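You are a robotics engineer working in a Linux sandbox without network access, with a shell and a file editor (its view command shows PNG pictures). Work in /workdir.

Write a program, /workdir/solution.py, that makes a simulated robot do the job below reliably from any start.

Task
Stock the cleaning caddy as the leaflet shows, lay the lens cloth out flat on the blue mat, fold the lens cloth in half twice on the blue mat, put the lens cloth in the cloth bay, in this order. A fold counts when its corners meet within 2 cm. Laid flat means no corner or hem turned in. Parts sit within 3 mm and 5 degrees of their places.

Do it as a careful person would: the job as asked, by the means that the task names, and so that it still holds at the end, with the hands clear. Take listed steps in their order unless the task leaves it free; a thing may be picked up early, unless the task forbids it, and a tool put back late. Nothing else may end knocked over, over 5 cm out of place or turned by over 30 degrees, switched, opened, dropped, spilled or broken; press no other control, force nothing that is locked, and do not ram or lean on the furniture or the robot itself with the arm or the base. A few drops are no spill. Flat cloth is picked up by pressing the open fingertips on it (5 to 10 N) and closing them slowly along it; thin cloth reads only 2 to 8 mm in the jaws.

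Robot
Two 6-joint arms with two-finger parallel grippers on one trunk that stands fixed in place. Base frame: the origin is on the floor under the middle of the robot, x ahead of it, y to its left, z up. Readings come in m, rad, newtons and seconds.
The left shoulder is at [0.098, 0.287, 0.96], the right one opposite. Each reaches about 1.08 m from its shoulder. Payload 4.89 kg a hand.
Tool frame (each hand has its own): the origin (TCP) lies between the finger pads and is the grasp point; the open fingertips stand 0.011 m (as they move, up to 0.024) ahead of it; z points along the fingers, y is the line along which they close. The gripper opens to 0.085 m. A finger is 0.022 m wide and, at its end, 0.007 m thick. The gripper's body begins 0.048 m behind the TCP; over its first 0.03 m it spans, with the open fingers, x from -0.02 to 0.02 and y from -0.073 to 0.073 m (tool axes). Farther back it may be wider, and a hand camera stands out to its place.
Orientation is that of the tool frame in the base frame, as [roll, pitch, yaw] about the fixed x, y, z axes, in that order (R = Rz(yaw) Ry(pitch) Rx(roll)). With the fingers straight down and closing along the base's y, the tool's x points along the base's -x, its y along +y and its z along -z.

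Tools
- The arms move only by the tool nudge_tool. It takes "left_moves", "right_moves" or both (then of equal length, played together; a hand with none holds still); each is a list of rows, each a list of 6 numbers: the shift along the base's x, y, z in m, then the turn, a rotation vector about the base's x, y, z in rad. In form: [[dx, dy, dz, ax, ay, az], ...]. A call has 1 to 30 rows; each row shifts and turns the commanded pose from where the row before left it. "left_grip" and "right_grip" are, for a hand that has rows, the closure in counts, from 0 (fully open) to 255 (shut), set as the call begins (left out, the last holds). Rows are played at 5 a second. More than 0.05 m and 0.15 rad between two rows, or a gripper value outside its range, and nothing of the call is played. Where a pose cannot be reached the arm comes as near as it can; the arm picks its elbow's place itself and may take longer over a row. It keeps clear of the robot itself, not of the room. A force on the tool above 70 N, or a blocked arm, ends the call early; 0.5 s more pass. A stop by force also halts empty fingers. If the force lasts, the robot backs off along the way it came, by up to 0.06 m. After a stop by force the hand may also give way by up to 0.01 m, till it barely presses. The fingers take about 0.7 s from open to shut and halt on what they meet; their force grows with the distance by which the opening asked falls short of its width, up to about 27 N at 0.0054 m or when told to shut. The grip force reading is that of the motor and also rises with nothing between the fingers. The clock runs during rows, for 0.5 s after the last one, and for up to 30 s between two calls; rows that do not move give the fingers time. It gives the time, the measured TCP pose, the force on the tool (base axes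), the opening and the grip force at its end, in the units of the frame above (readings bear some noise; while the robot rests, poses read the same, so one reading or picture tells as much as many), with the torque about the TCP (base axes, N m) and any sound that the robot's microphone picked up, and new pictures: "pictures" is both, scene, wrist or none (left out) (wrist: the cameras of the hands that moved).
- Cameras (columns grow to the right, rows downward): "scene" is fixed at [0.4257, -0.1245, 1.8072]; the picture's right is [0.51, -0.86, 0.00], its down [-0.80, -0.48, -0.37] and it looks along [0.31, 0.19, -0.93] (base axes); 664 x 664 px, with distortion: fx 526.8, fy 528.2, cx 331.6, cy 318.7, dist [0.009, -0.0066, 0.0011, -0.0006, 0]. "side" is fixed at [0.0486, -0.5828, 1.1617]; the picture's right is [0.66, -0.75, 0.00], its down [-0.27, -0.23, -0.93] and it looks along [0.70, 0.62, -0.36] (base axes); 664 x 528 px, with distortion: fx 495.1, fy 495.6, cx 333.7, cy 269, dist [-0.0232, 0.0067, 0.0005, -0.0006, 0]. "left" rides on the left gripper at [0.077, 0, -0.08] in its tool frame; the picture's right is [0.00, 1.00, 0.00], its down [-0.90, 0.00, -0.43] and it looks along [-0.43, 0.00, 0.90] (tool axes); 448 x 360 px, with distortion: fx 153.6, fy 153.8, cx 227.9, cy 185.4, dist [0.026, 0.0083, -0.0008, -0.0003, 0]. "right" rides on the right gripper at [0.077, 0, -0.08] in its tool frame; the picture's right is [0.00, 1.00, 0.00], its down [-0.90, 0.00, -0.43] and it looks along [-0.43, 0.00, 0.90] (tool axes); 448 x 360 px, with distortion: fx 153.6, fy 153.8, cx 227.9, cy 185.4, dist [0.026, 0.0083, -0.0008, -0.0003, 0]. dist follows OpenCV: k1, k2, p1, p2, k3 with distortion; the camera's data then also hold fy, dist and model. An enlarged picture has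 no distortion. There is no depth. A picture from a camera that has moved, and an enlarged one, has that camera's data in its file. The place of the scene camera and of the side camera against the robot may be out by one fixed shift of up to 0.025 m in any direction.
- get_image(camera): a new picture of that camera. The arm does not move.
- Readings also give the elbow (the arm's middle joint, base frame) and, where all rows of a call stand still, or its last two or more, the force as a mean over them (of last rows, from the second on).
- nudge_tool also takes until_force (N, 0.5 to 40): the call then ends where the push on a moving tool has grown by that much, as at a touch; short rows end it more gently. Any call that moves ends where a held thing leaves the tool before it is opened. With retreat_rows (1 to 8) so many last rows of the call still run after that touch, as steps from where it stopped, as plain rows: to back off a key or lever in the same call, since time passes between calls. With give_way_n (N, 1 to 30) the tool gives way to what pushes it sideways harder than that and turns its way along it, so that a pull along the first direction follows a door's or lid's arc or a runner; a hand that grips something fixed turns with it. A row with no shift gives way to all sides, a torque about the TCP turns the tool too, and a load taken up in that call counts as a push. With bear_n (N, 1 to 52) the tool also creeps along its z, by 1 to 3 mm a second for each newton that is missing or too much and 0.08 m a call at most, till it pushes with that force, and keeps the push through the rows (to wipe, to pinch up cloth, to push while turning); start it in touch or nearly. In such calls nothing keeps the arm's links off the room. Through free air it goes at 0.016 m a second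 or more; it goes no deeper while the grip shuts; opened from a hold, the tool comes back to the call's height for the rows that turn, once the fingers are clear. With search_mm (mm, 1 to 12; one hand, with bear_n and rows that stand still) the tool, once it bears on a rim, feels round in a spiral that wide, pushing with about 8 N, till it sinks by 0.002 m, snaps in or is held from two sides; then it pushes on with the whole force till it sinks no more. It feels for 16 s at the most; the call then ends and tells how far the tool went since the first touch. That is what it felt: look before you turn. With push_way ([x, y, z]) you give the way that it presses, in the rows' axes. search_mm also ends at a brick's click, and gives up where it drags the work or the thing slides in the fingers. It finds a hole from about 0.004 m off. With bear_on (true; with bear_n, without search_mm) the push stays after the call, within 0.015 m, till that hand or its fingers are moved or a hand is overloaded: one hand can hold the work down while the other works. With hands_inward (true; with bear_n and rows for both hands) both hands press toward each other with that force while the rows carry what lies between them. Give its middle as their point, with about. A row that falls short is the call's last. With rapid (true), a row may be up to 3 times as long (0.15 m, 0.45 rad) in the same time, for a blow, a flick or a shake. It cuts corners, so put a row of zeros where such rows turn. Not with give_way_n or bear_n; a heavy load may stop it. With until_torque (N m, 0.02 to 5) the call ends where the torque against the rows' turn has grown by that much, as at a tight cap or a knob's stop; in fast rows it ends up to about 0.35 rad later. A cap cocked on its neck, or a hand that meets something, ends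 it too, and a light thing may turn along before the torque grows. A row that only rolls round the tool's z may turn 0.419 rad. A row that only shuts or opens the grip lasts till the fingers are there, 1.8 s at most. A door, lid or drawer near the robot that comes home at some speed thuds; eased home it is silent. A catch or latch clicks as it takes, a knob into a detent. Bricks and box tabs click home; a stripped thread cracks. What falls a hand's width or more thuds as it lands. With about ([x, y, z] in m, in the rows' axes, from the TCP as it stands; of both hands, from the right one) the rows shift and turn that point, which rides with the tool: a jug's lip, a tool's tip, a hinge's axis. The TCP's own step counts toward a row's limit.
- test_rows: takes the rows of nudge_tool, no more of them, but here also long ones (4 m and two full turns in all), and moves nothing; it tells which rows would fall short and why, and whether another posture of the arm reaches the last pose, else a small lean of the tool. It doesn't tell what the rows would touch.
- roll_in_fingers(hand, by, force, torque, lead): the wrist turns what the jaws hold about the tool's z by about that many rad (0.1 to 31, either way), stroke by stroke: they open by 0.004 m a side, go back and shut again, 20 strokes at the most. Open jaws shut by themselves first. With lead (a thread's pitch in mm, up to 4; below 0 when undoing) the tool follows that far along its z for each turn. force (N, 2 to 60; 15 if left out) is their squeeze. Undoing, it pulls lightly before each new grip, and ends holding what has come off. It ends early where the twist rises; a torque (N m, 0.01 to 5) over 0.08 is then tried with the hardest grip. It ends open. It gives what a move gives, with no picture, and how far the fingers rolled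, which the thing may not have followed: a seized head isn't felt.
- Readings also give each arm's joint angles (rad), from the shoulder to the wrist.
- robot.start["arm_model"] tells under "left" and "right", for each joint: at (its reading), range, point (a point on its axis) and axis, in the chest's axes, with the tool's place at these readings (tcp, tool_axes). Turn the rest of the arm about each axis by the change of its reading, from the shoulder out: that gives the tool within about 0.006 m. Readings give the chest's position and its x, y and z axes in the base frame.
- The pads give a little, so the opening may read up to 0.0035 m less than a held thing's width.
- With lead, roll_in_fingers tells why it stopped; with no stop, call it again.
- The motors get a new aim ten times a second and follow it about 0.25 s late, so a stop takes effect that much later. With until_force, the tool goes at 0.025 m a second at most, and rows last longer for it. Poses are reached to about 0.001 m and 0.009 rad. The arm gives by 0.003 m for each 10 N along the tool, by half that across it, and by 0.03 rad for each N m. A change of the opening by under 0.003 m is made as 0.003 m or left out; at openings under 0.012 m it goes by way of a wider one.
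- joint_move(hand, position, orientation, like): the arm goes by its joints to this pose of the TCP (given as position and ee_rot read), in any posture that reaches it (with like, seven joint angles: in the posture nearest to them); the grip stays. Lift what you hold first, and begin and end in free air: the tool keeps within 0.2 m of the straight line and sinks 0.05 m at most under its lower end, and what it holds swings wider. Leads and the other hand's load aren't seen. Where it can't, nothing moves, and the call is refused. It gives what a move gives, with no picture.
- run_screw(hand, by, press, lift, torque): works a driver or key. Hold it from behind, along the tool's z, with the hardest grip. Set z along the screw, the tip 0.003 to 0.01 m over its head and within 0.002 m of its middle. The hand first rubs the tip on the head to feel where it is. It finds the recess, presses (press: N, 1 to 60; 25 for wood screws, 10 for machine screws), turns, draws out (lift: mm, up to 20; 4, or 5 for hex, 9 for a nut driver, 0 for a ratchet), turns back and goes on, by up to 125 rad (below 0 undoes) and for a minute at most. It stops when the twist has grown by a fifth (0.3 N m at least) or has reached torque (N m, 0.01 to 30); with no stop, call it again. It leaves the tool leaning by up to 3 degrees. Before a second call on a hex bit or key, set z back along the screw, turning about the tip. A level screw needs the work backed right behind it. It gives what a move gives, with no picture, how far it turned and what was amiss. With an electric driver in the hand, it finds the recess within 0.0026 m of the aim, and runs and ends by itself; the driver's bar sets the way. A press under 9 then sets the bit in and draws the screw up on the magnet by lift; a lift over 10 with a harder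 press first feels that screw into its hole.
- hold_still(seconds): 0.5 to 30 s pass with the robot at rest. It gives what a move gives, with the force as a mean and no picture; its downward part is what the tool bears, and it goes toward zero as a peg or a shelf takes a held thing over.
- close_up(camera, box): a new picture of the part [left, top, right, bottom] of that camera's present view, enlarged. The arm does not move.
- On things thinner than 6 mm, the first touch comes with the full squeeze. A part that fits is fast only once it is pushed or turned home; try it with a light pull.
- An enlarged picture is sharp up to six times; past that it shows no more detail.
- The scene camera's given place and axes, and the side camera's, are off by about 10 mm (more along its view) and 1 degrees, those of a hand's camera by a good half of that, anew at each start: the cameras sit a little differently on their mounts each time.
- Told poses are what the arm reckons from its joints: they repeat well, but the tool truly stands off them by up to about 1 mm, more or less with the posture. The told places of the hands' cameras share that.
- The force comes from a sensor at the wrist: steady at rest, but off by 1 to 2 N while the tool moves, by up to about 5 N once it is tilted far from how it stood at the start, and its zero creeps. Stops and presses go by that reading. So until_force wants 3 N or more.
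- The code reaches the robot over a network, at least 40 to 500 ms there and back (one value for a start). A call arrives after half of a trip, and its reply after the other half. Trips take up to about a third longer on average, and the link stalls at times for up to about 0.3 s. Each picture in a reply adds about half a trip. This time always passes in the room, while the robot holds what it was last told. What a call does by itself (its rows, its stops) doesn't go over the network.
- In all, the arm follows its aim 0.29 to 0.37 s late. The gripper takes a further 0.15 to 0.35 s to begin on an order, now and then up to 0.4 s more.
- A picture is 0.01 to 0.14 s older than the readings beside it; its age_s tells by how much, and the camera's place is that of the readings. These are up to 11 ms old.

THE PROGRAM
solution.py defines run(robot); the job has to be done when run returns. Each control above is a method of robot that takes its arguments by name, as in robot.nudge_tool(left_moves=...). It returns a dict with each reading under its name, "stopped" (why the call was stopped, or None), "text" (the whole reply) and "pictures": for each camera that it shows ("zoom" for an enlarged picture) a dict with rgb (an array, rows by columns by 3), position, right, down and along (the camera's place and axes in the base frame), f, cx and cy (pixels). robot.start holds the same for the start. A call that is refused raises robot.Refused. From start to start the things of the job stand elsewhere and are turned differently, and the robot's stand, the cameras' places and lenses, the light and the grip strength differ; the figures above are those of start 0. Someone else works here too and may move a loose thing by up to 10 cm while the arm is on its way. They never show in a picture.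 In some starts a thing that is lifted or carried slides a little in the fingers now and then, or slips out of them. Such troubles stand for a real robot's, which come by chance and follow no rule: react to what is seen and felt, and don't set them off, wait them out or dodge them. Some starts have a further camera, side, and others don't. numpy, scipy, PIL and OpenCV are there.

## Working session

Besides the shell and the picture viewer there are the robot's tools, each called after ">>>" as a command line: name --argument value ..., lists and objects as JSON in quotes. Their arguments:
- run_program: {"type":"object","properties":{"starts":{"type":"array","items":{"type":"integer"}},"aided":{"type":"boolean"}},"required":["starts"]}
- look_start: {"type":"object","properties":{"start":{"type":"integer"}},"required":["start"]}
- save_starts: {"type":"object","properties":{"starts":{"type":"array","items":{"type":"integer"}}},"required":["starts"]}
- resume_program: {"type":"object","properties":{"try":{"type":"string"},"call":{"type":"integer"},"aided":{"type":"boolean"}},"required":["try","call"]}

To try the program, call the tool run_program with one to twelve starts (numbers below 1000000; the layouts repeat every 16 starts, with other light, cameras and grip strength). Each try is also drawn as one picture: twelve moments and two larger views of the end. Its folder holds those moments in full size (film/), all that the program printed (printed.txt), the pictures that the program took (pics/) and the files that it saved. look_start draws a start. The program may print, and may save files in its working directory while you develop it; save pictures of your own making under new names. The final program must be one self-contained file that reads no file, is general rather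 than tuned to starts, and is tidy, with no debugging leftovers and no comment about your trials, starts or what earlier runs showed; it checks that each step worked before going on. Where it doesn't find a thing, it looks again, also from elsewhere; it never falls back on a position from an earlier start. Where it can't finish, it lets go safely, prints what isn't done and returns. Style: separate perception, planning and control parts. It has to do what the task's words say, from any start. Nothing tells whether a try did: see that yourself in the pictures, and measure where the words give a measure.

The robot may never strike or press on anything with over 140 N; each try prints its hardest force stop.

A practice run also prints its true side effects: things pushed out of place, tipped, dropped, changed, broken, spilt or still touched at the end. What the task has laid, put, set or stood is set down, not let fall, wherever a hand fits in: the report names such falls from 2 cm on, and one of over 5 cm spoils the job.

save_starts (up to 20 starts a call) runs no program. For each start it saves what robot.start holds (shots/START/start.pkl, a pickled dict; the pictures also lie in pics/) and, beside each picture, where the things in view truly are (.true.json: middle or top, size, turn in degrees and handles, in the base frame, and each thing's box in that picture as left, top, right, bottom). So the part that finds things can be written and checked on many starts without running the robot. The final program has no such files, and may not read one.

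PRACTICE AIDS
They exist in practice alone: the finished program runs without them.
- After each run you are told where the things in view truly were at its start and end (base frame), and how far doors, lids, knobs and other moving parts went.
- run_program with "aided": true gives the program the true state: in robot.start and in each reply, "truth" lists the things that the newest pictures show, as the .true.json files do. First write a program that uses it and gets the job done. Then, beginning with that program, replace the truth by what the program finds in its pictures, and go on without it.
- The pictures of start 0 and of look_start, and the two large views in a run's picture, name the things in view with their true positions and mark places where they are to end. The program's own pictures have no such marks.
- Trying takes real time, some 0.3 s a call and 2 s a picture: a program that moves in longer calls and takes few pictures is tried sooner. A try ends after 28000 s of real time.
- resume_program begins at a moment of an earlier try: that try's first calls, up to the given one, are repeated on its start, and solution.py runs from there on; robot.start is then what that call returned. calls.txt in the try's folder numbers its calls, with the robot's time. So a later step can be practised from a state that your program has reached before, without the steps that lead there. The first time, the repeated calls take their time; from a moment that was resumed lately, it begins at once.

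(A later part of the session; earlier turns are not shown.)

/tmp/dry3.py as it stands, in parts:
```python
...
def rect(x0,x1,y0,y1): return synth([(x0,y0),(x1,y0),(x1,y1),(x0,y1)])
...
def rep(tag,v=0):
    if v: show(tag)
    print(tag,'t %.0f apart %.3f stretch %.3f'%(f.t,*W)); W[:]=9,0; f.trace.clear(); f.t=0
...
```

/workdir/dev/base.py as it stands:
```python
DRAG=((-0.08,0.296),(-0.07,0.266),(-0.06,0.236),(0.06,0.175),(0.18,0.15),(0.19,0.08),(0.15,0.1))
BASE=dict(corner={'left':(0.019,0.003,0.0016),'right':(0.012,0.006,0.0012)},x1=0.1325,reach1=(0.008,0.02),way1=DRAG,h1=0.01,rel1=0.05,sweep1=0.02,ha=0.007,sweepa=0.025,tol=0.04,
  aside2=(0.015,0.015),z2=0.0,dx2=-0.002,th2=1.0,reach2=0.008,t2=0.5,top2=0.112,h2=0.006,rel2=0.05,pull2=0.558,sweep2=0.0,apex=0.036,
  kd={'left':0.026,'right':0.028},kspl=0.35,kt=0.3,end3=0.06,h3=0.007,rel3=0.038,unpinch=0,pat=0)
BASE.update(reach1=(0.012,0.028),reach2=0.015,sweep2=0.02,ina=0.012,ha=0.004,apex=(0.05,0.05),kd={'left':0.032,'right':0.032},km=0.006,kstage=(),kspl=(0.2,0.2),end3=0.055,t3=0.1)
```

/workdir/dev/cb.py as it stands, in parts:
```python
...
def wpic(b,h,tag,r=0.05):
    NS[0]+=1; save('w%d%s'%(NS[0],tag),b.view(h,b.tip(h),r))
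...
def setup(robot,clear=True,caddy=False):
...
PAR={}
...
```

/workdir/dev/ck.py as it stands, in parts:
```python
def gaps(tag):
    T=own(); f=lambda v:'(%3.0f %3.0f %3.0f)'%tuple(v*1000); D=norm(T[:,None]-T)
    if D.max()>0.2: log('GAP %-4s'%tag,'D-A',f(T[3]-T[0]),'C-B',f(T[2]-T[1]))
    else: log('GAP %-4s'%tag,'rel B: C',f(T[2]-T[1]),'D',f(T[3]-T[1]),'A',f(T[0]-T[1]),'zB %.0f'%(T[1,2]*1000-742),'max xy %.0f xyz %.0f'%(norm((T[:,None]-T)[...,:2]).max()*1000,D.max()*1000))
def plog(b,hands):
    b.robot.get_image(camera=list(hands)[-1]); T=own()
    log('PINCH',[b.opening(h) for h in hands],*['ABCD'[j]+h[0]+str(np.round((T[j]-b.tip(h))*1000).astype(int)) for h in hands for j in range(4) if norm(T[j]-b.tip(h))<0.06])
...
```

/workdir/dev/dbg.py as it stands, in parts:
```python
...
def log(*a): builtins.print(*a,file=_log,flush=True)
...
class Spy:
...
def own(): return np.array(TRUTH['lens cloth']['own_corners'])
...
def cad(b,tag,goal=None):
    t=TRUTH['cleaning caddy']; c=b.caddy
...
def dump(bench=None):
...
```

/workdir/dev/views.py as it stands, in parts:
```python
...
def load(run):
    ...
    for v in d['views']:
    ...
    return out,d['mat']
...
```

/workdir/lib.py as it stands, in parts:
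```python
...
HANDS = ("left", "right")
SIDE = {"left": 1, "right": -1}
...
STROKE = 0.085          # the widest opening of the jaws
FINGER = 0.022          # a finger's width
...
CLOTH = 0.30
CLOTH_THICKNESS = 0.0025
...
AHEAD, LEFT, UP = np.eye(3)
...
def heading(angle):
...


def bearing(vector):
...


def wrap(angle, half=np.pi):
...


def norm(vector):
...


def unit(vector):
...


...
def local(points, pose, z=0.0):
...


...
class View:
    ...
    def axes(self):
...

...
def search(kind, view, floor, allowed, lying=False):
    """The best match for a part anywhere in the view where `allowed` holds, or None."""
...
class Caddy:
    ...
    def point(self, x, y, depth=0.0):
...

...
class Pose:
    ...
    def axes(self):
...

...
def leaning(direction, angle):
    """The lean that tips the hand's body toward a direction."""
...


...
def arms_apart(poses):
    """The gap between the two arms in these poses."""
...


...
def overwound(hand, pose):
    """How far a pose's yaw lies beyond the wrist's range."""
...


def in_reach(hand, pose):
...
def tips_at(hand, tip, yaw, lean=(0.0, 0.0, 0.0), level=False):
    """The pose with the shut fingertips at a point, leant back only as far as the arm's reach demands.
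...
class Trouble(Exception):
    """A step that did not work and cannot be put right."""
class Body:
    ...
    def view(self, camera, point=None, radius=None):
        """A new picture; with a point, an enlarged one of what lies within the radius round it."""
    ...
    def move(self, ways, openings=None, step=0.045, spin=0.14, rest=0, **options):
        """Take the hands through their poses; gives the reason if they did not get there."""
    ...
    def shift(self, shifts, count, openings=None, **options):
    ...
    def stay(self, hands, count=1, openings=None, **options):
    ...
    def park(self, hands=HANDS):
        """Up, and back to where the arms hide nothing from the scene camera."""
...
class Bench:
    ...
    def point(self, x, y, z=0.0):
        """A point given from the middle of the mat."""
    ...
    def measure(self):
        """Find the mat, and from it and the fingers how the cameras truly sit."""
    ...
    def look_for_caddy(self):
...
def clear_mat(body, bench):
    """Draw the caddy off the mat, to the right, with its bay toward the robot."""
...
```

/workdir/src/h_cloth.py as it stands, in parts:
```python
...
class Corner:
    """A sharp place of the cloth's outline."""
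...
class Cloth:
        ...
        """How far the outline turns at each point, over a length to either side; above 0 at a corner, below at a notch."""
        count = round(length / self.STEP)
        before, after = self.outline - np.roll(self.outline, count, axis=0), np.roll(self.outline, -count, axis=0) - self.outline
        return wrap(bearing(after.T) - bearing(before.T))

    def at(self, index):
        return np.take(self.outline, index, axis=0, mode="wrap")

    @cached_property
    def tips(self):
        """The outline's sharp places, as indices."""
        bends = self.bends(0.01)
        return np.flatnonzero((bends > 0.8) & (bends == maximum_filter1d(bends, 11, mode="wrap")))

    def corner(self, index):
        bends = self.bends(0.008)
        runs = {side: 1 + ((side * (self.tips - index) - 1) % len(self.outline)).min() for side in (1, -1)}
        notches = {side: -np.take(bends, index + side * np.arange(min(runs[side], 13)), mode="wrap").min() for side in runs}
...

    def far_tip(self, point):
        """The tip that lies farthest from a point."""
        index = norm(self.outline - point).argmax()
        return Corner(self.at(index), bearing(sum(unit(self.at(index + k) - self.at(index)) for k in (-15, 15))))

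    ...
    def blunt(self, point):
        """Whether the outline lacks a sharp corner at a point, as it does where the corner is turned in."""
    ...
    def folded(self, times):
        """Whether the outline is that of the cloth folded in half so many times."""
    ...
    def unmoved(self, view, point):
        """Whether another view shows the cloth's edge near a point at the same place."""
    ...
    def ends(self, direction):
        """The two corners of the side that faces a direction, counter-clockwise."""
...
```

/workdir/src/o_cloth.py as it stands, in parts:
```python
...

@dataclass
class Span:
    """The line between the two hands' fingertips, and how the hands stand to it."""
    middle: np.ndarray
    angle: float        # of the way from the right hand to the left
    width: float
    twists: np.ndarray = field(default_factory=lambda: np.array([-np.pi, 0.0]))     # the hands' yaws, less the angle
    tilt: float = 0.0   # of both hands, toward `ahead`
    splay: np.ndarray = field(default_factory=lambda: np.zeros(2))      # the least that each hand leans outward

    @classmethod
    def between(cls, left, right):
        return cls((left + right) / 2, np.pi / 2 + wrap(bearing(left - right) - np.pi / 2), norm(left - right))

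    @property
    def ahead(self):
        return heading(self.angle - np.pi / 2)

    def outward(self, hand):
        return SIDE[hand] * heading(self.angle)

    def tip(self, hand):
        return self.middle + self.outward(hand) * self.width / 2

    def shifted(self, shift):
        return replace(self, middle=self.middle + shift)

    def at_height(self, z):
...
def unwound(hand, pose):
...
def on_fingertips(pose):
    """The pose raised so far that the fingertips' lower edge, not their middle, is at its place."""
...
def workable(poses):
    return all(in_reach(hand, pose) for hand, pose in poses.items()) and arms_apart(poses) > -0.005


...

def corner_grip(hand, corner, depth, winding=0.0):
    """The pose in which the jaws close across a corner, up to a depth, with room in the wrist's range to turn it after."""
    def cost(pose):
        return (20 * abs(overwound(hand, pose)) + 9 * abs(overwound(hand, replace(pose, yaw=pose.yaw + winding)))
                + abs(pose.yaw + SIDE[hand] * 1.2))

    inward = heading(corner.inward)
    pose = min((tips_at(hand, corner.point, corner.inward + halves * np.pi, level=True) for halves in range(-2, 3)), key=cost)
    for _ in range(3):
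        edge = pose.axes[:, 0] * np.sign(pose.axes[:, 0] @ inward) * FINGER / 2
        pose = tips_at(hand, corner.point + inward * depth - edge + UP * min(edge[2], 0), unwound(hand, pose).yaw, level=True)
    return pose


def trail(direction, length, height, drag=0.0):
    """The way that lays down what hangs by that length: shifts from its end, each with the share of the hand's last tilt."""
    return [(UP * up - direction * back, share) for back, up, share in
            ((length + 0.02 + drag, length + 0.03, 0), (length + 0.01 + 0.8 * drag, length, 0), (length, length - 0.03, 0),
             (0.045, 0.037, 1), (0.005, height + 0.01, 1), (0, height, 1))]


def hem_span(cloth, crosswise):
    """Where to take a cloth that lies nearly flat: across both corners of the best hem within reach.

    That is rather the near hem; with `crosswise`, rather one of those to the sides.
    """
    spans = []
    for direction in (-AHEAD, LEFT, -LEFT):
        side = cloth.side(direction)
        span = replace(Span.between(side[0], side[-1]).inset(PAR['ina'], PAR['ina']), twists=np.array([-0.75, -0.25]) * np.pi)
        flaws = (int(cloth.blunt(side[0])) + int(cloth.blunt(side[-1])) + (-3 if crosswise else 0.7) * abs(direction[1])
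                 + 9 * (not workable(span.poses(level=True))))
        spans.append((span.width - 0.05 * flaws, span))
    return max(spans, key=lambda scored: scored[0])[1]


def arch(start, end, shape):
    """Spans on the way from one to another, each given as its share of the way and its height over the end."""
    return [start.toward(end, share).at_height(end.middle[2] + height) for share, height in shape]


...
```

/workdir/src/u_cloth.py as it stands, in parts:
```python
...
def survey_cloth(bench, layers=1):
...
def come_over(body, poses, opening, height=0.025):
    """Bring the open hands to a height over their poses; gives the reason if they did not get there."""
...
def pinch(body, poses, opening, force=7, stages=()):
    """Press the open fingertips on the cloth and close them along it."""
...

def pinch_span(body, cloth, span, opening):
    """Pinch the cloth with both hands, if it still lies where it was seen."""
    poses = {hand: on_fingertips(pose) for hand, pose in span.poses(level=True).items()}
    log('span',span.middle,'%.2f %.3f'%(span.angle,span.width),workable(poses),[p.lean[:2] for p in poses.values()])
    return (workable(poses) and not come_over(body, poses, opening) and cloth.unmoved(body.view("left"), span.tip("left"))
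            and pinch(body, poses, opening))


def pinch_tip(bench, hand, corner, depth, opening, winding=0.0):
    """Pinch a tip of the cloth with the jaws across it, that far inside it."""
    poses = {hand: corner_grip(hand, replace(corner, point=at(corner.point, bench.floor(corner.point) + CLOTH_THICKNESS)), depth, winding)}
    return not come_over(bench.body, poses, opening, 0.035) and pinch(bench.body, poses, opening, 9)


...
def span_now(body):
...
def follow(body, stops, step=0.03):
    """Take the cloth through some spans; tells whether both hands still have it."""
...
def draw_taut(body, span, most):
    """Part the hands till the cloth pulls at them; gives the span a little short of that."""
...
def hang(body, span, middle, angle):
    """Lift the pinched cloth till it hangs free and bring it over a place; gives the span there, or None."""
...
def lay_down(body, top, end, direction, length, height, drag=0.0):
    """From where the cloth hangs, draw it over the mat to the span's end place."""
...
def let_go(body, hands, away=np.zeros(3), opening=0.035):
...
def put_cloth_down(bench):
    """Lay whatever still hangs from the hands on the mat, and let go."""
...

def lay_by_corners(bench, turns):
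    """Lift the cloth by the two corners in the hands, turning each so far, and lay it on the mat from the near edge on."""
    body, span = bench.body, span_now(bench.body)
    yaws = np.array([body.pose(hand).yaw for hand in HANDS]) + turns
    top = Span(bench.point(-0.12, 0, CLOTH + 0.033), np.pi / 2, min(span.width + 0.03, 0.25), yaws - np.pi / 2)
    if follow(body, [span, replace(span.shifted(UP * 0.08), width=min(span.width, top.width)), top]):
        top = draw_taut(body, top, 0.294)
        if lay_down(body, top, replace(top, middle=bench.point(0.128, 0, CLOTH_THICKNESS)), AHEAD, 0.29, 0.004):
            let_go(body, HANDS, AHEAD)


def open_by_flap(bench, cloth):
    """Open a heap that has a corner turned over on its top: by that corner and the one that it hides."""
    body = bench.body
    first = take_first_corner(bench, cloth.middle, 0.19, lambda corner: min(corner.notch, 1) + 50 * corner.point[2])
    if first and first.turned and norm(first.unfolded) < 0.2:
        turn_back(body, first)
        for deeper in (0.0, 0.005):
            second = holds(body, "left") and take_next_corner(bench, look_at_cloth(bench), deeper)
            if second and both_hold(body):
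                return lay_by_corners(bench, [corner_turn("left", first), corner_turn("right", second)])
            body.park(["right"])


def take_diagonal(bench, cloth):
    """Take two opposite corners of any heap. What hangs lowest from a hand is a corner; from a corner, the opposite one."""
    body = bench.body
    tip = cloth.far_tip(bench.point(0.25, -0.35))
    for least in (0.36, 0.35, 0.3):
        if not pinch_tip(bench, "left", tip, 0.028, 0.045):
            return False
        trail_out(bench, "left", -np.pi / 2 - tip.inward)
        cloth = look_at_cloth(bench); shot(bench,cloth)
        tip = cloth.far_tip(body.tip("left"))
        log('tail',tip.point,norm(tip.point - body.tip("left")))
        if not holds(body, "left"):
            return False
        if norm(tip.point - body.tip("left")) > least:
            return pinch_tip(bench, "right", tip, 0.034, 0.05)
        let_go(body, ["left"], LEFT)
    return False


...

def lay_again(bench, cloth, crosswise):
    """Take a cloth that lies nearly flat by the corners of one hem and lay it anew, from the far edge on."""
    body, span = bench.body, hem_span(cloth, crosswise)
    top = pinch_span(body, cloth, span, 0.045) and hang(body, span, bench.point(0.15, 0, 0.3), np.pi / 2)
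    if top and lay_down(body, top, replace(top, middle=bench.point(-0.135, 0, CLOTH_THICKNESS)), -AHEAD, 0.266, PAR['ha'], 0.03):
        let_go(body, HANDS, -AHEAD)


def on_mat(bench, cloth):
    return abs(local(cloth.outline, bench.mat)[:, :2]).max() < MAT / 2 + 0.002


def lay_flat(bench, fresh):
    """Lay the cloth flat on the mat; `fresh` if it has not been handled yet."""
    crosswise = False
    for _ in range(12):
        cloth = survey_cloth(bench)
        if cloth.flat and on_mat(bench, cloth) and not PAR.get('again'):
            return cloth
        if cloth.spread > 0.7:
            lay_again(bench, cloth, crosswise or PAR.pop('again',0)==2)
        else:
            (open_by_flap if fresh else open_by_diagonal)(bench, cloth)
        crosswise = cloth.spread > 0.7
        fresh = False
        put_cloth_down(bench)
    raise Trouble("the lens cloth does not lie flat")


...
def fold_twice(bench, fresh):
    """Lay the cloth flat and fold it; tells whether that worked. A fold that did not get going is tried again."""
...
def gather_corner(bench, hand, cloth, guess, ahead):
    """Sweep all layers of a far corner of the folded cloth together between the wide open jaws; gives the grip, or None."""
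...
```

```bash
cd /workdir && cat > /tmp/tr.py <<'E'
import pickle,sys,numpy as np,glob
np.set_printoptions(suppress=True,linewidth=200)
for r in sys.argv[1:]:
    V=pickle.load(open(f'runs/{r}/views.pkl','rb'))['views']; print('==',r); last=None; n=0
    for v in V:
        T=np.array(v['truth']['lens cloth']['own_corners']) if 'lens cloth' in v['truth'] else None
        if T is None: continue
        D=np.linalg.norm(T[:,None]-T,axis=-1).max()
        if D<0.09 and np.linalg.norm(T[1]-v['truth']['lens cloth']['centre'])>0.05:
            s=str(np.round(T[1]*1000).astype(int))+' '+' '.join('CDA'[i]+str(np.round((T[j]-T[1])*1000).astype(int)) for i,j in enumerate((2,3,0)))
            if s!=last and n<9: print(v['call'],v['camera'],v['hand'] and round(v['hand'][2],4),s); n+=1
            last=s
E
python3 /tmp/tr.py 040_start1 040_start14 040_start17 040_start2 040_start30 040_start46 039_start30 039_start46 039_start49
```

```text
== 040_start1
128 scene None [ 879 -104  743] C[ 5 -8  1] D[ 9 -1  7] A[10 -5 14]
134 right 0.0399 [ 879 -104  743] C[10 -8  2] D[15 -1  6] A[16 -5 13]
138 right 0.0046 [ 879 -105  743] C[10 -7  1] D[16  0  5] A[18 -5 11]
140 right 0.0042 [ 892 -105  807] C[ 16 -21  22] D[21 -2 20] A[29 -6 24]
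147 scene None [ 870 -100  743] C[ -9 -27   0] D[-12 -10   6] A[-13 -14  12]
153 right 0.035 [ 870 -100  743] C[ -9 -27   0] D[-11 -11   6] A[-12 -16  13]
157 right 0.0042 [ 870 -100  743] C[ -8 -27   0] D[ -9 -13   4] A[ -8 -19  12]
159 right 0.0034 [ 876 -105  794] C[ -3 -16   1] D[ 13 -12  26] A[ 19 -24  35]
166 scene None [ 864 -107  743] C[  6 -16   0] D[ -9 -17   6] A[ -8 -22  12]
== 040_start14
149 scene None [880 -86 743] C[2 0 1] D[6 7 7] A[ 3 -2 13]
155 right 0.0499 [896 -87 743] C[ 7 -1  1] D[12  6  6] A[ 8 -2 12]
159 right 0.0051 [904 -86 743] C[ 7 -1  1] D[12  6  6] A[ 9 -2 11]
161 right 0.0035 [912 -74 802] C[ 2 -2 -8] D[15 -1 15] A[ 17 -10  19]
168 scene None [871 -77 746] C[-5 -9  0] D[-15  -9   6] A[-19 -16  10]
174 right 0.0406 [871 -77 746] C[-5 -9  0] D[-15 -10   7] A[-20 -17  11]
178 right 0.0026 [871 -78 746] C[ -5 -10  -1] D[-15 -10   7] A[-20 -18  12]
180 right 0.0019 [875 -67 786] C[ 1 -8 -8] D[ 11 -12  16] A[ 13 -15  20]
187 scene None [877 -79 743] C[ 8 -5  1] D[ 4 -4  9] A[ -2 -13  13]
== 040_start17
132 scene None [ 880 -101  747] C[  1 -12  -4] D[ 7 -3 12] A[ 4 -5 16]
138 right 0.0396 [ 882 -101  743] C[  3 -15   0] D[11 -4 11] A[ 8 -6 16]
142 right 0.0048 [ 883 -101  743] C[  4 -15   0] D[13 -3 12] A[10 -5 15]
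144 right 0.0048 [ 891 -112  841] C[-1 -7 -5] D[ 24   8 -13] A[28  0 -4]
151 scene None [ 851 -100  743] C[  0 -24   0] D[ 8 -9  6] A[  4 -13  12]
157 right 0.0405 [ 852 -100  743] C[ -2 -24   0] D[ 7 -9  6] A[  3 -13  12]
161 right 0.0044 [ 853 -100  743] C[ -1 -25   0] D[ 9 -8  6] A[  6 -12  12]
163 right 0.0044 [ 865 -103  836] C[ -3 -23   3] D[ 17 -12   1] A[ 23 -16  10]
170 scene None [858 -95 746] C[ -9 -32  -3] D[ -4 -19   6] A[-10 -23  10]
== 040_start2
133 scene None [933 -72 743] C[ 3 -8  0] D[12  5 14] A[ 7  4 19]
139 right 0.0345 [933 -72 743] C[ 7 -7  0] D[16  6 14] A[12  5 19]
143 right 0.0044 [934 -72 743] C[ 7 -6  0] D[18  8 13] A[15  9 18]
145 right 0.0039 [943 -59 792] C[ 7 -5 -2] D[31 -8 26] A[31  8 33]
152 scene None [925 -65 743] C[ 8 -7  4] D[-8 -5 15] A[-10   6  11]
158 right 0.04 [925 -65 743] C[ 8 -7  4] D[-8 -6 14] A[-10   1  13]
162 right 0.0097 [925 -65 743] C[ 8 -7  2] D[-8 -7 11] A[-5  0 12]
171 scene None [903 -57 745] C[19 45 -2] D[33 27 -2] A[-20 -26   5]
177 right 0.0449 [903 -57 743] C[20 46  0] D[33 26  0] A[-10 -26   0]
== 040_start30
129 scene None [883 -76 743] C[6 0 2] D[ 3  0 11] A[ 5 -4 20]
135 right 0.04 [893 -78 743] C[8 0 2] D[ 5 -1 10] A[ 8 -4 18]
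139 right 0.0045 [900 -76 743] C[9 0 2] D[ 6  0 10] A[ 9 -2 18]
141 right 0.004 [898 -65 800] C[-9 -9 17] D[17 -7 18] A[ 26 -12  19]
148 scene None [877 -66 748] C[-19 -19  -5] D[-8 -9  2] A[ -7 -14   8]
154 right 0.0452 [878 -66 747] C[-19 -19  -4] D[ -7 -10   2] A[ -6 -16  10]
158 right 0.0105 [878 -66 745] C[-19 -19  -2] D[ -6 -11   4] A[ -4 -19  11]
160 right 0.0105 [890 -57 803] C[ 8 16 -8] D[14  7 10] A[ 23 -30  50]
167 scene None [877 -55 744] C[20 21  0] D[2 5 8] A[-40 -36   6]
== 040_start46
128 scene None [877 -56 743] C[ 0 -3  6] D[ 5  1 12] A[ 5  2 20]
135 right 0.0403 [878 -56 744] C[ 4 -5  6] D[10 -1  9] A[10  0 17]
139 right 0.0036 [878 -56 744] C[ 6 -4  6] D[15 -1  5] A[18 -3 12]
141 right 0.0032 [897 -55 808] C[ -2 -13  14] D[ 11 -11  13] A[ 19 -16  19]
148 scene None [862 -56 743] C[  3 -18   5] D[ -2 -23  10] A[ -5 -29  16]
154 right 0.0504 [865 -58 743] C[  4 -18   5] D[  0 -23  10] A[ -3 -30  16]
158 right 0.0101 [866 -58 743] C[  4 -18   5] D[  5 -22   8] A[  6 -29  15]
160 right 0.0101 [893 -33 806] C[  8 -28  20] D[ 17 -23  23] A[ 42 -52  42]
167 scene None [865 -35 746] C[ -7 -27   2] D[ -6 -25   3] A[-19 -55   8]
== 039_start30
129 scene None [878 -78 743] C[  3 -10   0] D[10 -2 10] A[ 9 -1 14]
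138 right 0.0047 [878 -78 743] C[  3 -12   0] D[11 -2 10] A[10 -2 14]
140 right 0.0045 [886 -72 801] C[-12 -19  28] D[21 -9 22] A[ 25 -11  27]
147 scene None [847 -75 751] C[-36 -25   0] D[-15  -7   4] A[-15  -6   9]
156 right 0.0035 [849 -76 743] C[-32 -25   0] D[-4 -6  8] A[-2 -7 12]
158 right 0.0032 [843 -81 806] C[-18   1  21] D[20  0 13] A[ 21 -14  28]
165 scene None [846 -80 750] C[-32  -9  -7] D[-9  2  1] A[-20 -17   9]
== 039_start46
129 scene None [870 -59 743] C[ 3 -8  6] D[10 -8 13] A[12 -5 18]
138 right 0.0119 [870 -59 743] C[ 3 -8  6] D[10 -7 13] A[12 -4 18]
140 right 0.0115 [862 -50 802] C[ 3 -9 -2] D[21  4 10] A[35 -9 14]
147 scene None [851 -52 744] C[  1 -11   6] D[-6  9  5] A[-7 -8 11]
156 right 0.005 [851 -52 743] C[  1 -10   7] D[-8  4  6] A[-17 -19  11]
158 right 0.0047 [834 -42 792] C[ 7 -6 -4] D[12 -8 23] A[ 21 -27  35]
== 039_start49
146 scene None [872 -90 743] C[ -1 -17   6] D[  9 -14  15] A[ 8 -8 17]
155 right 0.0055 [872 -90 743] C[  0 -19   6] D[ 14 -13   8] A[14 -7 12]
157 right 0.0051 [901 -88 832] C[  3 -21   8] D[ 13 -10  -1] A[16 -7  4]
164 scene None [827 -92 744] C[ -9 -19   6] D[ 2 -8 10] A[-2 -6 15]
173 right 0.0055 [827 -92 744] C[ -9 -19   5] D[ 2 -8 10] A[-1 -6 15]
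175 right 0.0051 [825 -62 806] C[ 12 -41  27] D[ 20 -33  23] A[ 26 -34  30]
182 scene None [849 -64 752] C[-23 -36  -3] D[-20 -32   0] A[-25 -32   5]
```

```bash
cd /workdir && cat > /tmp/st.py <<'E'
import glob,re
for r in sorted(glob.glob('runs/04[1-9]_*/log.txt')+glob.glob('runs/039_*/log.txt')+glob.glob('runs/040_*/log.txt')):
    L=open(r).read().split('\n'); i=[k for k,l in enumerate(L) if 'squeeze right' in l]
    if not i: continue
    n=0
    while n+1<len(i) and i[n+1]==i[n]+1: n+=1
    rest=L[i[n]+1:]; p=next((l for l in rest if l.startswith('PINCH')),''); ev=[]
    for l in rest:
        if 'left the tool' in l and 'stopped:' in l: ev.append(re.search(r'row \d+ \(\w+',l).group(0))
        if l.startswith('taut'): ev.append(l)
        m=re.search(r'\] (r1|x) spread (\S+) open (\S+)',l)
        if m: ev.append(m.group(0)); break
    print(r[5:-8],n+1,p[6:50],ev)
E
python3 /tmp/st.py | cut -c1-170; grep -n "corner=" dev/e3*.py | cut -c1-200 | head
```

```text
039_start1 4 [0.0019] Br[  2   0 -10] ['taut 0.278 [0.0019, 0.0019]', '] r1 spread 0.878 open 0.94']
039_start14 1 [0.0019] Br[1 0 4] ['taut 0.278 [0.0019, 0.0019]', '] r1 spread 0.927 open 0.99']
039_start17 1 [0.002] Br[-1 -2 -8] ['taut 0.277 [0.002, 0.0015]', '] r1 spread 0.939 open 0.99']
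039_start18 1 [0.002] Br[0 0 2] ['taut 0.278 [0.002, 0.002]', '] r1 spread 0.890 open 0.95']
039_start2 1 [0.0021] Br[-2  0  1] ['taut 0.278 [0.0021, 0.0021]', '] r1 spread 0.923 open 0.98']
039_start30 1 [0.002] Br[0 0 3] ['taut 0.278 [0.002, 0.002]', '] r1 spread 0.920 open 0.98']
039_start33 7 [0.0012] Br[  0   2 -14] ['taut 0.277 [0.002, 0.002]', '] r1 spread 0.906 open 0.96']
039_start46 1 [0.0022] Br[0 0 2] ['taut 0.280 [0.0025, 0.0022]', '] r1 spread 0.928 open 0.99']
039_start49 1 [0.0021] Br[1 0 3] ['taut 0.278 [0.0021, 0.0021]', '] r1 spread 0.925 open 0.98']
040_start1 1 [0.0019] Br[ 0  0 -2] ['taut 0.290 [0.0019, 0.0015]', '] r1 spread 0.952 open 1.0']
040_start14 4 [0.0019] Br[10  2 -8] ['taut 0.289 [0.0019, 0.0019]', '] r1 spread 0.940 open 0.98']
040_start17 1 [0.002] Br[ 1  0 -3] ['taut 0.290 [0.0024, 0.002]', '] r1 spread 0.940 open 0.99']
040_start18 1 [0.002] Br[ 0 -1  2] ['taut 0.288 [0.0017, 0.002]', '] r1 spread 0.933 open 0.99']
040_start2 3 [0.0016] Br[ 7  1 -7] ['taut 0.291 [0.0021, 0.0016]', '] r1 spread 0.939 open 0.99']
040_start30 1 [0.002] Br[1 0 5] ['taut 0.290 [0.0025, 0.002]', '] r1 spread 0.939 open 1.0']
040_start33 7 [0.002] Br[19 -9 -2] ['taut 0.289 [0.0027, 0.0024]', '] r1 spread 0.900 open 0.94']
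040_start34 1 [0.0021] Br[0 0 2] ['taut 0.290 [0.0021, 0.0021]', '] r1 spread 0.950 open 1.0']
040_start46 1 [0.0022] Br[0 0 2] ['taut 0.290 [0.0025, 0.0022]', '] r1 spread 0.943 open 0.99']
040_start49 1 [0.0021] Br[-5  1 -7] ['taut 0.281 [0.0011, 0.0011]', 'row 21 (left', '] x spread 0.478 open 0.51']
041_start1 1 [0.0019] Br[ -1  -3 -11] ['taut 0.279 [0.0019, 0.0019]', '] r1 spread 0.946 open 1.0']
041_start12 1 [0.002] Br[1 0 0] ['taut 0.290 [0.002, 0.002]', '] r1 spread 0.944 open 1.0']
041_start14 1 [0.0016] Br[ 8  2 -4] ['taut 0.291 [0.0019, 0.0016]', '] r1 spread 0.945 open 0.99']
041_start17 1 [0.002] Br[-6 -2 -7] ['taut 0.290 [0.002, 0.002]', '] r1 spread 0.945 open 1.0']
041_start18 1 [0.002] Br[0 0 0] ['taut 0.289 [0.0023, 0.002]', '] r1 spread 0.940 open 1.0']
041_start2 1 [0.0021] Br[-2 -1  1] ['taut 0.277 [0.0021, 0.0021]', '] r1 spread 0.949 open 1.0']
041_start30 1 [0.0015] Br[-1 -1 -7] ['row 9 (left', 'taut 0.279 [0.0, 0.0015]', '] x spread 0.477 open 0.52']
041_start33 1 [0.0015] Br[  4   2 -12] ['taut 0.285 [0.002, 0.0015]', '] r1 spread 0.925 open 0.97']
041_start34 1 [0.0021] Br[0 0 4] ['taut 0.290 [0.0023, 0.0021]', '] r1 spread 0.938 open 1.0']
041_start46 1 [0.0022] Br[0 0 3] ['taut 0.292 [0.0014, 0.0022]', '] r1 spread 0.945 open 1.0']
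041_start49 1 [0.0015] Br[-2  0 -2] ['row 9 (left', '] x spread 0.406 open 0.45']
048_start32 7 [0.0033] Br[-19   5 -13] ['taut 0.223 [0.002, 0.0024]', '] r1 spread 0.792 open 0.85']
048_start35 1 [0.002] Br[ 3  1 -1] ['taut 0.293 [0.0025, 0.002]', '] r1 spread 0.934 open 0.99']
048_start37 1 [0.0021] Br[ 1  0 -6] ['taut 0.287 [0.0021, 0.0017]', '] r1 spread 0.939 open 0.99']
048_start38 1 [0.002] Br[-2  0  2] ['taut 0.291 [0.0024, 0.002]', '] r1 spread 0.933 open 0.99']
048_start41 1 [0.0] Br[ -8 -10 -17] ['] x spread 0.379 open 0.43']
048_start43 1 [0.0016] Br[-2  0  1] ['taut 0.285 [0.002, 0.0016]', '] r1 spread 0.948 open 1.0']
048_start44 1 [0.0015] Br[0 0 2] ['taut 0.292 [0.0024, 0.0012]', '] r1 spread 0.943 open 0.99']
048_start45 4 [0.0021] Br[ 8  2 -6] ['taut 0.292 [0.0021, 0.0021]', '] r1 spread 0.929 open 0.98']
049_start48 1 [0.002] Br[ -2   1 -10] ['row 6 (right', '] x spread 0.411 open 0.46']
049_start50 3 [0.0017] Br[14 18  4] ['taut 0.262 [0.0017, 0.0013]', '] r1 spread 0.918 open 0.97']
049_start51 2 [0.0015] Br[ 11   2 -11] ['row 28 (right', '] x spread 0.430 open 0.49']
049_start53 1 [0.0019] Br[-3 -1 -8] ['taut 0.281 [0.0019, 0.0019]', '] r1 spread 0.934 open 0.99']
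049_start54 1 [0.0016] Br[0 1 3] ['taut 0.293 [0.0019, 0.0013]', '] r1 spread 0.947 open 1.0']
049_start55 6 [0.0019] Br[ 9 15  0] ['row 15 (right', 'taut 0.287 [0.0023, 0.0]', '] x spread 0.388 open 0.45']
049_start56 1 [0.0016] Br[-1  0  1] ['taut 0.283 [0.0023, 0.0016]', '] r1 spread 0.948 open 1.0']
049_start57 2 [0.0013] Br[-2  0  5] ['taut 0.284 [0.0023, 0.0013]', '] r1 spread 0.925 open 0.98']
049_start61 3 [0.0016] Br[  1  -1 -17] ['taut 0.292 [0.0024, 0.0008]', '] x spread 0.310 open 0.36']
```

```bash
cd /workdir && rm -rf src_c15 && cp -r src src_c15 && python3 - <<'E'
import re
p='src/h_cloth.py'; s=open(p).read()
old=s[s.index('    def far_tip(self, point):'):s.index('    @cached_property\n    def corners')]
new='''    def tip(self, index):
        """A point of the outline, taken as a corner."""
        return Corner(self.at(index), bearing(sum(unit(self.at(index + k) - self.at(index)) for k in (-15, 15))))

    def far_tip(self, point):
        return self.tip(norm(self.outline - point).argmax())

'''
s=s.replace(old,new); open(p,'w').write(s)

p='src/o_cloth.py'; s=open(p).read()
old=s[s.index('def corner_grip'):s.index('def trail(')]
new='''def corner_grip(hand, corner, depth, winding=0.0):
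    """The pose in which the jaws close across a corner, up to a depth, with room in the wrist's range to turn it after.

    The jaws stand askew to the corner only where the arm's reach demands it.
    """
    def cost(pose):
        return (20 * abs(overwound(hand, pose)) + 9 * abs(overwound(hand, replace(pose, yaw=pose.yaw + winding)))
                + abs(pose.yaw + SIDE[hand] * 1.2))

    inward = heading(corner.inward)
    for skew in (0, 0.25, -0.25, 0.5, -0.5, 0.8, -0.8, 1.2, -1.2):
        pose = min((tips_at(hand, corner.point, corner.inward + skew + halves * np.pi, level=True) for halves in range(-2, 3)), key=cost)
        if norm(pose.lean) < 0.95:
            break
    for _ in range(3):
        edge = pose.axes[:, 0] * np.sign(pose.axes[:, 0] @ inward) * FINGER / 2
        pose = tips_at(hand, corner.point + inward * depth - edge + UP * min(edge[2], 0), unwound(hand, pose).yaw, level=True)
    return pose


'''
s=s.replace(old,new)
old=s[s.index('def hem_span'):s.index('def arch(')]
new='''@dataclass
class Relay:
    """A way to take a cloth that lies nearly flat by two neighbouring corners and lay it anew, with the same face up."""
    poses: dict
    turns: list     # of the hands, till the cloth trails straight behind them
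    way: int        # 1 if the hands then go away from the robot, else -1


def plan_relay(cloth, last_way):
    """The best hem within reach: long, with sharp corners, and not with those that were held when the cloth was laid last."""
    plans, corners = [], [cloth.tip(index) for index in cloth.corners]
    for first, step in product(range(4), (1, -1)):
        pair = corners[first], corners[(first + step) % 4]
        span, way = Span.between(*(corner.point for corner in pair)), -step
        if abs(span.angle - np.pi / 2) > 2.0:
            continue
        turns = [np.pi / 2 - span.angle + wrap(bearing(-way * span.ahead - span.outward(hand)) - corner.inward)
                 for hand, corner in zip(HANDS, pair)]
        poses = {hand: corner_grip(hand, corner, PAR['rd'], turning) for hand, corner, turning in zip(HANDS, pair, turns)}
        flaws = sum(cloth.blunt(corner.point) + 0.6 * (last_way * (corner.point - cloth.middle)[0] > 0) + norm(pose.lean) ** 2
                    for corner, pose in zip(pair, poses.values()))
        log('   relay',first,step,'%.2f %.2f %.3f'%(span.angle,flaws,span.width),workable(poses),[round(norm(p.lean),2) for p in poses.values()])
        plans.append((flaws + 9 * (not workable(poses)) - 20 * span.width, Relay(poses, turns, way)))
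    return min(plans, key=lambda plan: plan[0])[1]


'''
s=s.replace(old,new)
s=s.replace("return all(in_reach(hand, pose) for hand, pose in poses.items()) and arms_apart(poses) > -0.005","return all(in_reach(hand, pose) and norm(pose.lean) < 1.1 for hand, pose in poses.items()) and arms_apart(poses) > -0.005")
open(p,'w').write(s)

p='src/u_cloth.py'; s=open(p).read()
old=s[s.index('def pinch_span'):s.index('def pinch_tip')]
new='''def pinch_both(body, cloth, poses, opening):
    """Pinch the cloth with both hands, if it still lies where it was seen."""
    return (workable(poses) and not come_over(body, poses, opening) and cloth.unmoved(body.view("left"), poses["left"].tip)
            and pinch(body, poses, opening))


'''
s=s.replace(old,new)
old=s[s.index('def lay_by_corners'):s.index('def open_by_flap')]
new='''def lay_by_corners(bench, turns, way=1):
    """Lift the cloth by the two corners in the hands, turning each so far, and draw it out over the mat: ahead (1) or back (-1)."""
    body, span = bench.body, span_now(bench.body)
    yaws = np.array([body.pose(hand).yaw for hand in HANDS]) + turns
    top = Span(bench.point(-0.03 - 0.09 * way, 0, CLOTH + 0.033), np.pi / 2, min(span.width + 0.03, 0.25), yaws - np.pi / 2)
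    if follow(body, [span, replace(span.shifted(UP * 0.08), width=min(span.width, top.width)), top]):
        top = draw_taut(body, top, 0.292)
        end = replace(top, middle=bench.point(0.144 * way - 0.016, 0, CLOTH_THICKNESS))
        if lay_down(body, top, end, way * AHEAD, 0.29, PAR['ha']):
            let_go(body, HANDS, way * AHEAD)


'''
s=s.replace(old,new)
old=s[s.index('def lay_again'):s.index('def on_mat')]
new='''def lay_again(bench, cloth, last_way):
    """Lay a cloth anew that lies nearly flat; gives the way that the hands went."""
    plan = plan_relay(cloth, last_way)
    if pinch_both(bench.body, cloth, plan.poses, PAR['ro']):
        lay_by_corners(bench, plan.turns, plan.way)
    return plan.way


'''
s=s.replace(old,new)
old=s[s.index('    crosswise = False\n'):s.index('        fresh = False\n')]
new='''    way = 1
    for _ in range(12):
        cloth = survey_cloth(bench)
        if cloth.flat and on_mat(bench, cloth) and not PAR.pop('again',0):
            return cloth
        if cloth.spread > 0.65:
            way = lay_again(bench, cloth, way)
        else:
            way = 1
            (open_by_flap if fresh else open_by_diagonal)(bench, cloth)
'''
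s=s.replace(old,new)
s=s.replace('''    top = pinch_span(body, cloth, span, 0.045) and hang(''','''    poses = {hand: on_fingertips(pose) for hand, pose in span.poses(level=True).items()}
    top = pinch_both(body, cloth, poses, 0.045) and hang(''')
s=s.replace("for least in (0.36, 0.35, 0.3):","for least in (0.36, 0.36, 0.355, 0.3):")
open(p,'w').write(s)
E
cat >> dev/base.py <<'E'
BASE.update(rd=0.019,ro=0.05,kstage=(0.055,0.03),corner={'left':(0.019,0.003,0.0016),'right':(0.016,0.006,0.0012)})
E
cat > dev/e37.py <<'E'
REL={'a':dict(h=0.02),'b':dict(h=0.035),'c':dict(h=0.05),'d':dict(h=0.035,lean=0.5),'e':dict(h=0.01,up=0.05),'f':dict(h=0.03,sweep=0.02),'g':dict(h=0.035,lean=-0.4),'h':dict(h=0.02,sweep=-0.015)}
VAR={64:dict(rel='bacef'),66:dict(rel='cbdaf'),67:dict(rel='afbcd'),68:dict(rel='dbeca'),69:dict(rel='ebfgc'),70:dict(rel='fcbha'),71:dict(rel='gbhcd'),72:dict(rel='hbcad',again=1),
     73:dict(rec=1),74:dict(rec=1,rd=0.017),75:dict(rec=1,rd=0.022,ro=0.056),76:dict(rec=1,ha=0.012)}
def trial(bench,key):
    b=bench.body; o=REL[key]; cloth=survey_cloth(bench,2)
    if not cloth.folded(2): return
    right,left=(at(e,bench.mat[3]) for e in cloth.ends(AHEAD)); ahead=Span.between(left,right).ahead
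    pose=gather_corner(bench,'right',cloth,right,ahead)
    if not pose: return
    inward=heading(pose.yaw); h=o['h']; now=b.pose('right')
    b.move({'right':[tips_at('right',pose.tip+inward*0.03+UP*0.07,pose.yaw),tips_at('right',pose.tip+inward*0.25*h+UP*h,pose.yaw,leaning(-inward,o.get('lean',0)))]},step=0.015,rest=2)
    plog(b,['right']); gaps('held')
    b.shift({'right':UP*o.get('up',0)-inward*o.get('sweep',0)},2,{'right':STROKE}); b.stay(['right'],2); b.shift({'right':UP*0.04},2)
    wpic(b,'right','rel'+key,0.09); gaps('rel '+key); log('   B moved',np.round((own()[1]-right)*1000))
def run(robot):
    b,bench,n=setup(robot); PAR.update(BASE); PAR.update(VAR[n]); log('VARIANT',VAR[n])
    try:
        bench.measure()
        def limit(v):
            if CLOCK[0]>430: Spy.limit=staticmethod(lambda v:0); raise Trouble('time')
        Spy.limit=staticmethod(limit)
        bench.look_for_caddy(); cad(bench,'first')
        if abs(wrap(bench.caddy.pose[2]+np.pi/2))>0.6 or local(at(bench.caddy.pose,0),bench.mat)[1]>-0.33: clear_mat(b,bench)
        ok=fold_twice(bench,not PAR.get('rec')); log('RESULT',ok)
        for key in PAR.get('rel','bca')*ok: trial(bench,key)
    except Trouble as e: log('TROUBLE',e)
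    finally: dump(bench)
E
./build.sh dev/dbg.py dev/cb.py dev/ck.py dev/base.py dev/e37.py
sed -n 1,29p /tmp/dry3.py > /tmp/dry4.py; cat >> /tmp/dry4.py <<'E'
log=lambda *a: builtins.print(*a) if 'relay' in str(a[0]) else None
for M in ((0.868,-0.125),(0.818,0.025),(0.868,-0.075),(0.818,-0.125)):
  bench.mat[:2]=M; mx,my=M
  for lw,x0 in ((1,-0.16),(-1,-0.17)):
    flat=rect(mx+x0,mx+x0+.29,my-.145,my+.145); CUR[0]=flat; b.park(); t=time.time(); print(M,lw)
    p=plan_relay(flat,lw); print('  t %.1f'%(time.time()-t),p.way,np.round(p.turns,2),[(round(q.yaw,2),q.tip) for q in p.poses.values()])
    log2,log=log,lambda *a:None
    lay_again(bench,flat,lw); print('  end',[round(b.pose(h).yaw,2) for h in HANDS],[b.tip(h) for h in HANDS]); put_cloth_down(bench); b.park(); rep('again'); log=log2
E
python3 /tmp/dry4.py 041_start2 2>&1 | tail -80
```

```text
(0.868, -0.125) 1
   relay 0 1 3.14 0.84 0.290 False [np.float64(0.4), np.float64(0.28)]
   relay 1 -1 -0.00 2.67 0.290 False [np.float64(1.44), np.float64(0.0)]
   relay 2 1 -0.00 1.27 0.291 False [np.float64(0.82), np.float64(0.0)]
   relay 2 -1 1.57 1.95 0.290 True [np.float64(0.82), np.float64(0.28)]
   relay 3 1 1.57 0.00 0.290 True [np.float64(0.0), np.float64(0.0)]
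   relay 3 -1 3.14 0.94 0.291 True [np.float64(0.0), np.float64(0.58)]
  t 0.9 -1 [-0.01 -0.  ] [(np.float64(-0.77), array([0.7128, 0.0136, 0.745 ])), (np.float64(0.79), array([ 0.713, -0.265,  0.745]))]
  end [np.float64(-0.79), np.float64(0.79)] [array([0.708 , 0.0174, 0.8384]), array([ 0.708 , -0.2666,  0.8384])]
again t 44 apart 0.145 stretch 0.973
(0.868, -0.125) -1
   relay 0 1 3.14 2.72 0.290 False [np.float64(1.44), np.float64(0.22)]
   relay 1 -1 -0.00 2.67 0.290 False [np.float64(1.44), np.float64(0.0)]
   relay 2 1 -0.00 1.06 0.291 False [np.float64(0.68), np.float64(0.0)]
   relay 2 -1 1.57 0.51 0.290 True [np.float64(0.68), np.float64(0.22)]
   relay 3 1 1.57 1.20 0.290 True [np.float64(0.0), np.float64(0.0)]
   relay 3 -1 3.14 0.87 0.291 True [np.float64(0.0), np.float64(0.52)]
  t 0.8 1 [0.02 0.01] [(np.float64(0.26), array([0.9825, 0.0078, 0.745 ])), (np.float64(2.35), array([ 0.9814, -0.265 ,  0.745 ]))]
  end [np.float64(0.29), np.float64(2.36)] [array([0.996 , 0.0167, 0.8446]), array([ 0.996 , -0.2673,  0.8406])]
again t 34 apart 0.077 stretch 0.974
(0.818, 0.025) 1
   relay 0 1 3.14 0.67 0.290 True [np.float64(0.0), np.float64(0.26)]
   relay 1 -1 0.00 0.91 0.290 True [np.float64(0.56), np.float64(0.0)]
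   relay 2 1 -0.00 0.61 0.289 True [np.float64(0.1), np.float64(0.0)]
   relay 2 -1 1.57 1.28 0.288 True [np.float64(0.1), np.float64(0.26)]
   relay 3 1 1.57 0.00 0.290 True [np.float64(0.0), np.float64(0.0)]
   relay 3 -1 3.14 1.18 0.289 True [np.float64(0.0), np.float64(0.76)]
  t 0.1 -1 [ 0.01 -0.  ] [(np.float64(-0.8), array([0.6634, 0.1642, 0.745 ])), (np.float64(0.79), array([ 0.663, -0.114,  0.745]))]
  end [np.float64(-0.79), np.float64(0.79)] [array([0.658 , 0.1674, 0.8384]), array([ 0.658 , -0.1166,  0.8384])]
again t 32 apart 0.136 stretch 0.975
(0.818, 0.025) -1
   relay 0 1 3.14 0.63 0.290 True [np.float64(0.0), np.float64(0.18)]
   relay 1 -1 0.00 0.87 0.290 True [np.float64(0.52), np.float64(0.0)]
   relay 2 1 -0.00 0.60 0.289 True [np.float64(0.04), np.float64(0.0)]
   relay 2 -1 1.57 0.03 0.288 True [np.float64(0.04), np.float64(0.18)]
   relay 3 1 1.57 1.20 0.290 True [np.float64(0.0), np.float64(0.0)]
   relay 3 -1 3.14 1.06 0.289 True [np.float64(0.0), np.float64(0.68)]
  t 0.1 1 [ 0.02 -0.01] [(np.float64(-2.38), array([0.9312, 0.1632, 0.745 ])), (np.float64(2.37), array([ 0.931 , -0.1135,  0.745 ]))]
  end [np.float64(-2.36), np.float64(2.36)] [array([0.946 , 0.1667, 0.8393]), array([ 0.946 , -0.1173,  0.8398])]
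again t 34 apart 0.129 stretch 0.975
(0.868, -0.075) 1
   relay 0 1 3.14 0.78 0.290 False [np.float64(0.14), np.float64(0.4)]
   relay 1 -1 -0.00 2.67 0.290 False [np.float64(1.44), np.float64(0.0)]
   relay 2 1 -0.00 0.91 0.291 False [np.float64(0.56), np.float64(0.0)]
   relay 2 -1 1.57 1.67 0.288 True [np.float64(0.56), np.float64(0.4)]
   relay 3 1 1.57 0.00 0.288 True [np.float64(0.0), np.float64(0.0)]
   relay 3 -1 3.14 1.12 0.291 True [np.float64(0.0), np.float64(0.72)]
  t 0.7 -1 [-0.01 -0.  ] [(np.float64(-0.77), array([0.7128, 0.0626, 0.745 ])), (np.float64(0.79), array([ 0.713, -0.214,  0.745]))]
  end [np.float64(-0.79), np.float64(0.79)] [array([0.708 , 0.0674, 0.8384]), array([ 0.708 , -0.2166,  0.8384])]
again t 32 apart 0.142 stretch 0.973
(0.868, -0.075) -1
   relay 0 1 3.14 0.70 0.290 True [np.float64(0.0), np.float64(0.32)]
   relay 1 -1 -0.00 2.67 0.290 False [np.float64(1.44), np.float64(0.0)]
   relay 2 1 -0.00 1.09 0.291 False [np.float64(0.7), np.float64(0.0)]
   relay 2 -1 1.57 0.59 0.288 True [np.float64(0.7), np.float64(0.32)]
   relay 3 1 1.57 1.20 0.288 True [np.float64(0.0), np.float64(0.0)]
   relay 3 -1 3.14 1.01 0.291 True [np.float64(0.0), np.float64(0.64)]
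  t 0.6 1 [0.02 0.01] [(np.float64(-2.63), array([0.9816, 0.0588, 0.745 ])), (np.float64(2.35), array([ 0.9812, -0.2138,  0.745 ]))]
  end [np.float64(-2.61), np.float64(2.36)] [array([0.996 , 0.0667, 0.8433]), array([ 0.996 , -0.2173,  0.8411])]
again t 35 apart 0.028 stretch 0.975
(0.818, -0.125) 1
   relay 0 1 3.14 0.62 0.290 True [np.float64(0.14), np.float64(0.0)]
   relay 1 -1 0.00 2.67 0.290 False [np.float64(1.44), np.float64(0.0)]
   relay 2 1 0.00 0.91 0.290 False [np.float64(0.56), np.float64(0.0)]
   relay 2 -1 1.57 1.51 0.290 True [np.float64(0.56), np.float64(0.0)]
   relay 3 1 1.57 0.00 0.290 True [np.float64(0.0), np.float64(0.0)]
   relay 3 -1 3.14 0.72 0.290 True [np.float64(0.0), np.float64(0.34)]
  t 0.6 -1 [-0.01 -0.  ] [(np.float64(-0.77), array([0.6628, 0.0136, 0.745 ])), (np.float64(0.79), array([ 0.663, -0.265,  0.745]))]
  end [np.float64(-0.79), np.float64(0.79)] [array([0.658 , 0.0174, 0.8384]), array([ 0.658 , -0.2666,  0.8384])]
again t 32 apart 0.141 stretch 0.974
(0.818, -0.125) -1
   relay 0 1 3.14 0.60 0.290 True [np.float64(0.06), np.float64(0.0)]
   relay 1 -1 0.00 2.67 0.290 False [np.float64(1.44), np.float64(0.0)]
   relay 2 1 0.00 0.81 0.290 True [np.float64(0.46), np.float64(0.0)]
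   relay 2 -1 1.57 0.21 0.290 True [np.float64(0.46), np.float64(0.0)]
   relay 3 1 1.57 1.20 0.290 True [np.float64(0.0), np.float64(0.0)]
   relay 3 -1 3.14 0.69 0.290 True [np.float64(0.0), np.float64(0.3)]
  t 0.6 1 [-0.   -0.01] [(np.float64(-2.61), array([0.9317, 0.0113, 0.745 ])), (np.float64(2.37), array([ 0.9312, -0.2646,  0.745 ]))]
  end [np.float64(-2.61), np.float64(2.36)] [array([0.946 , 0.0167, 0.8419]), array([ 0.946 , -0.2673,  0.8384])]
again t 35 apart 0.099 stretch 0.975
```

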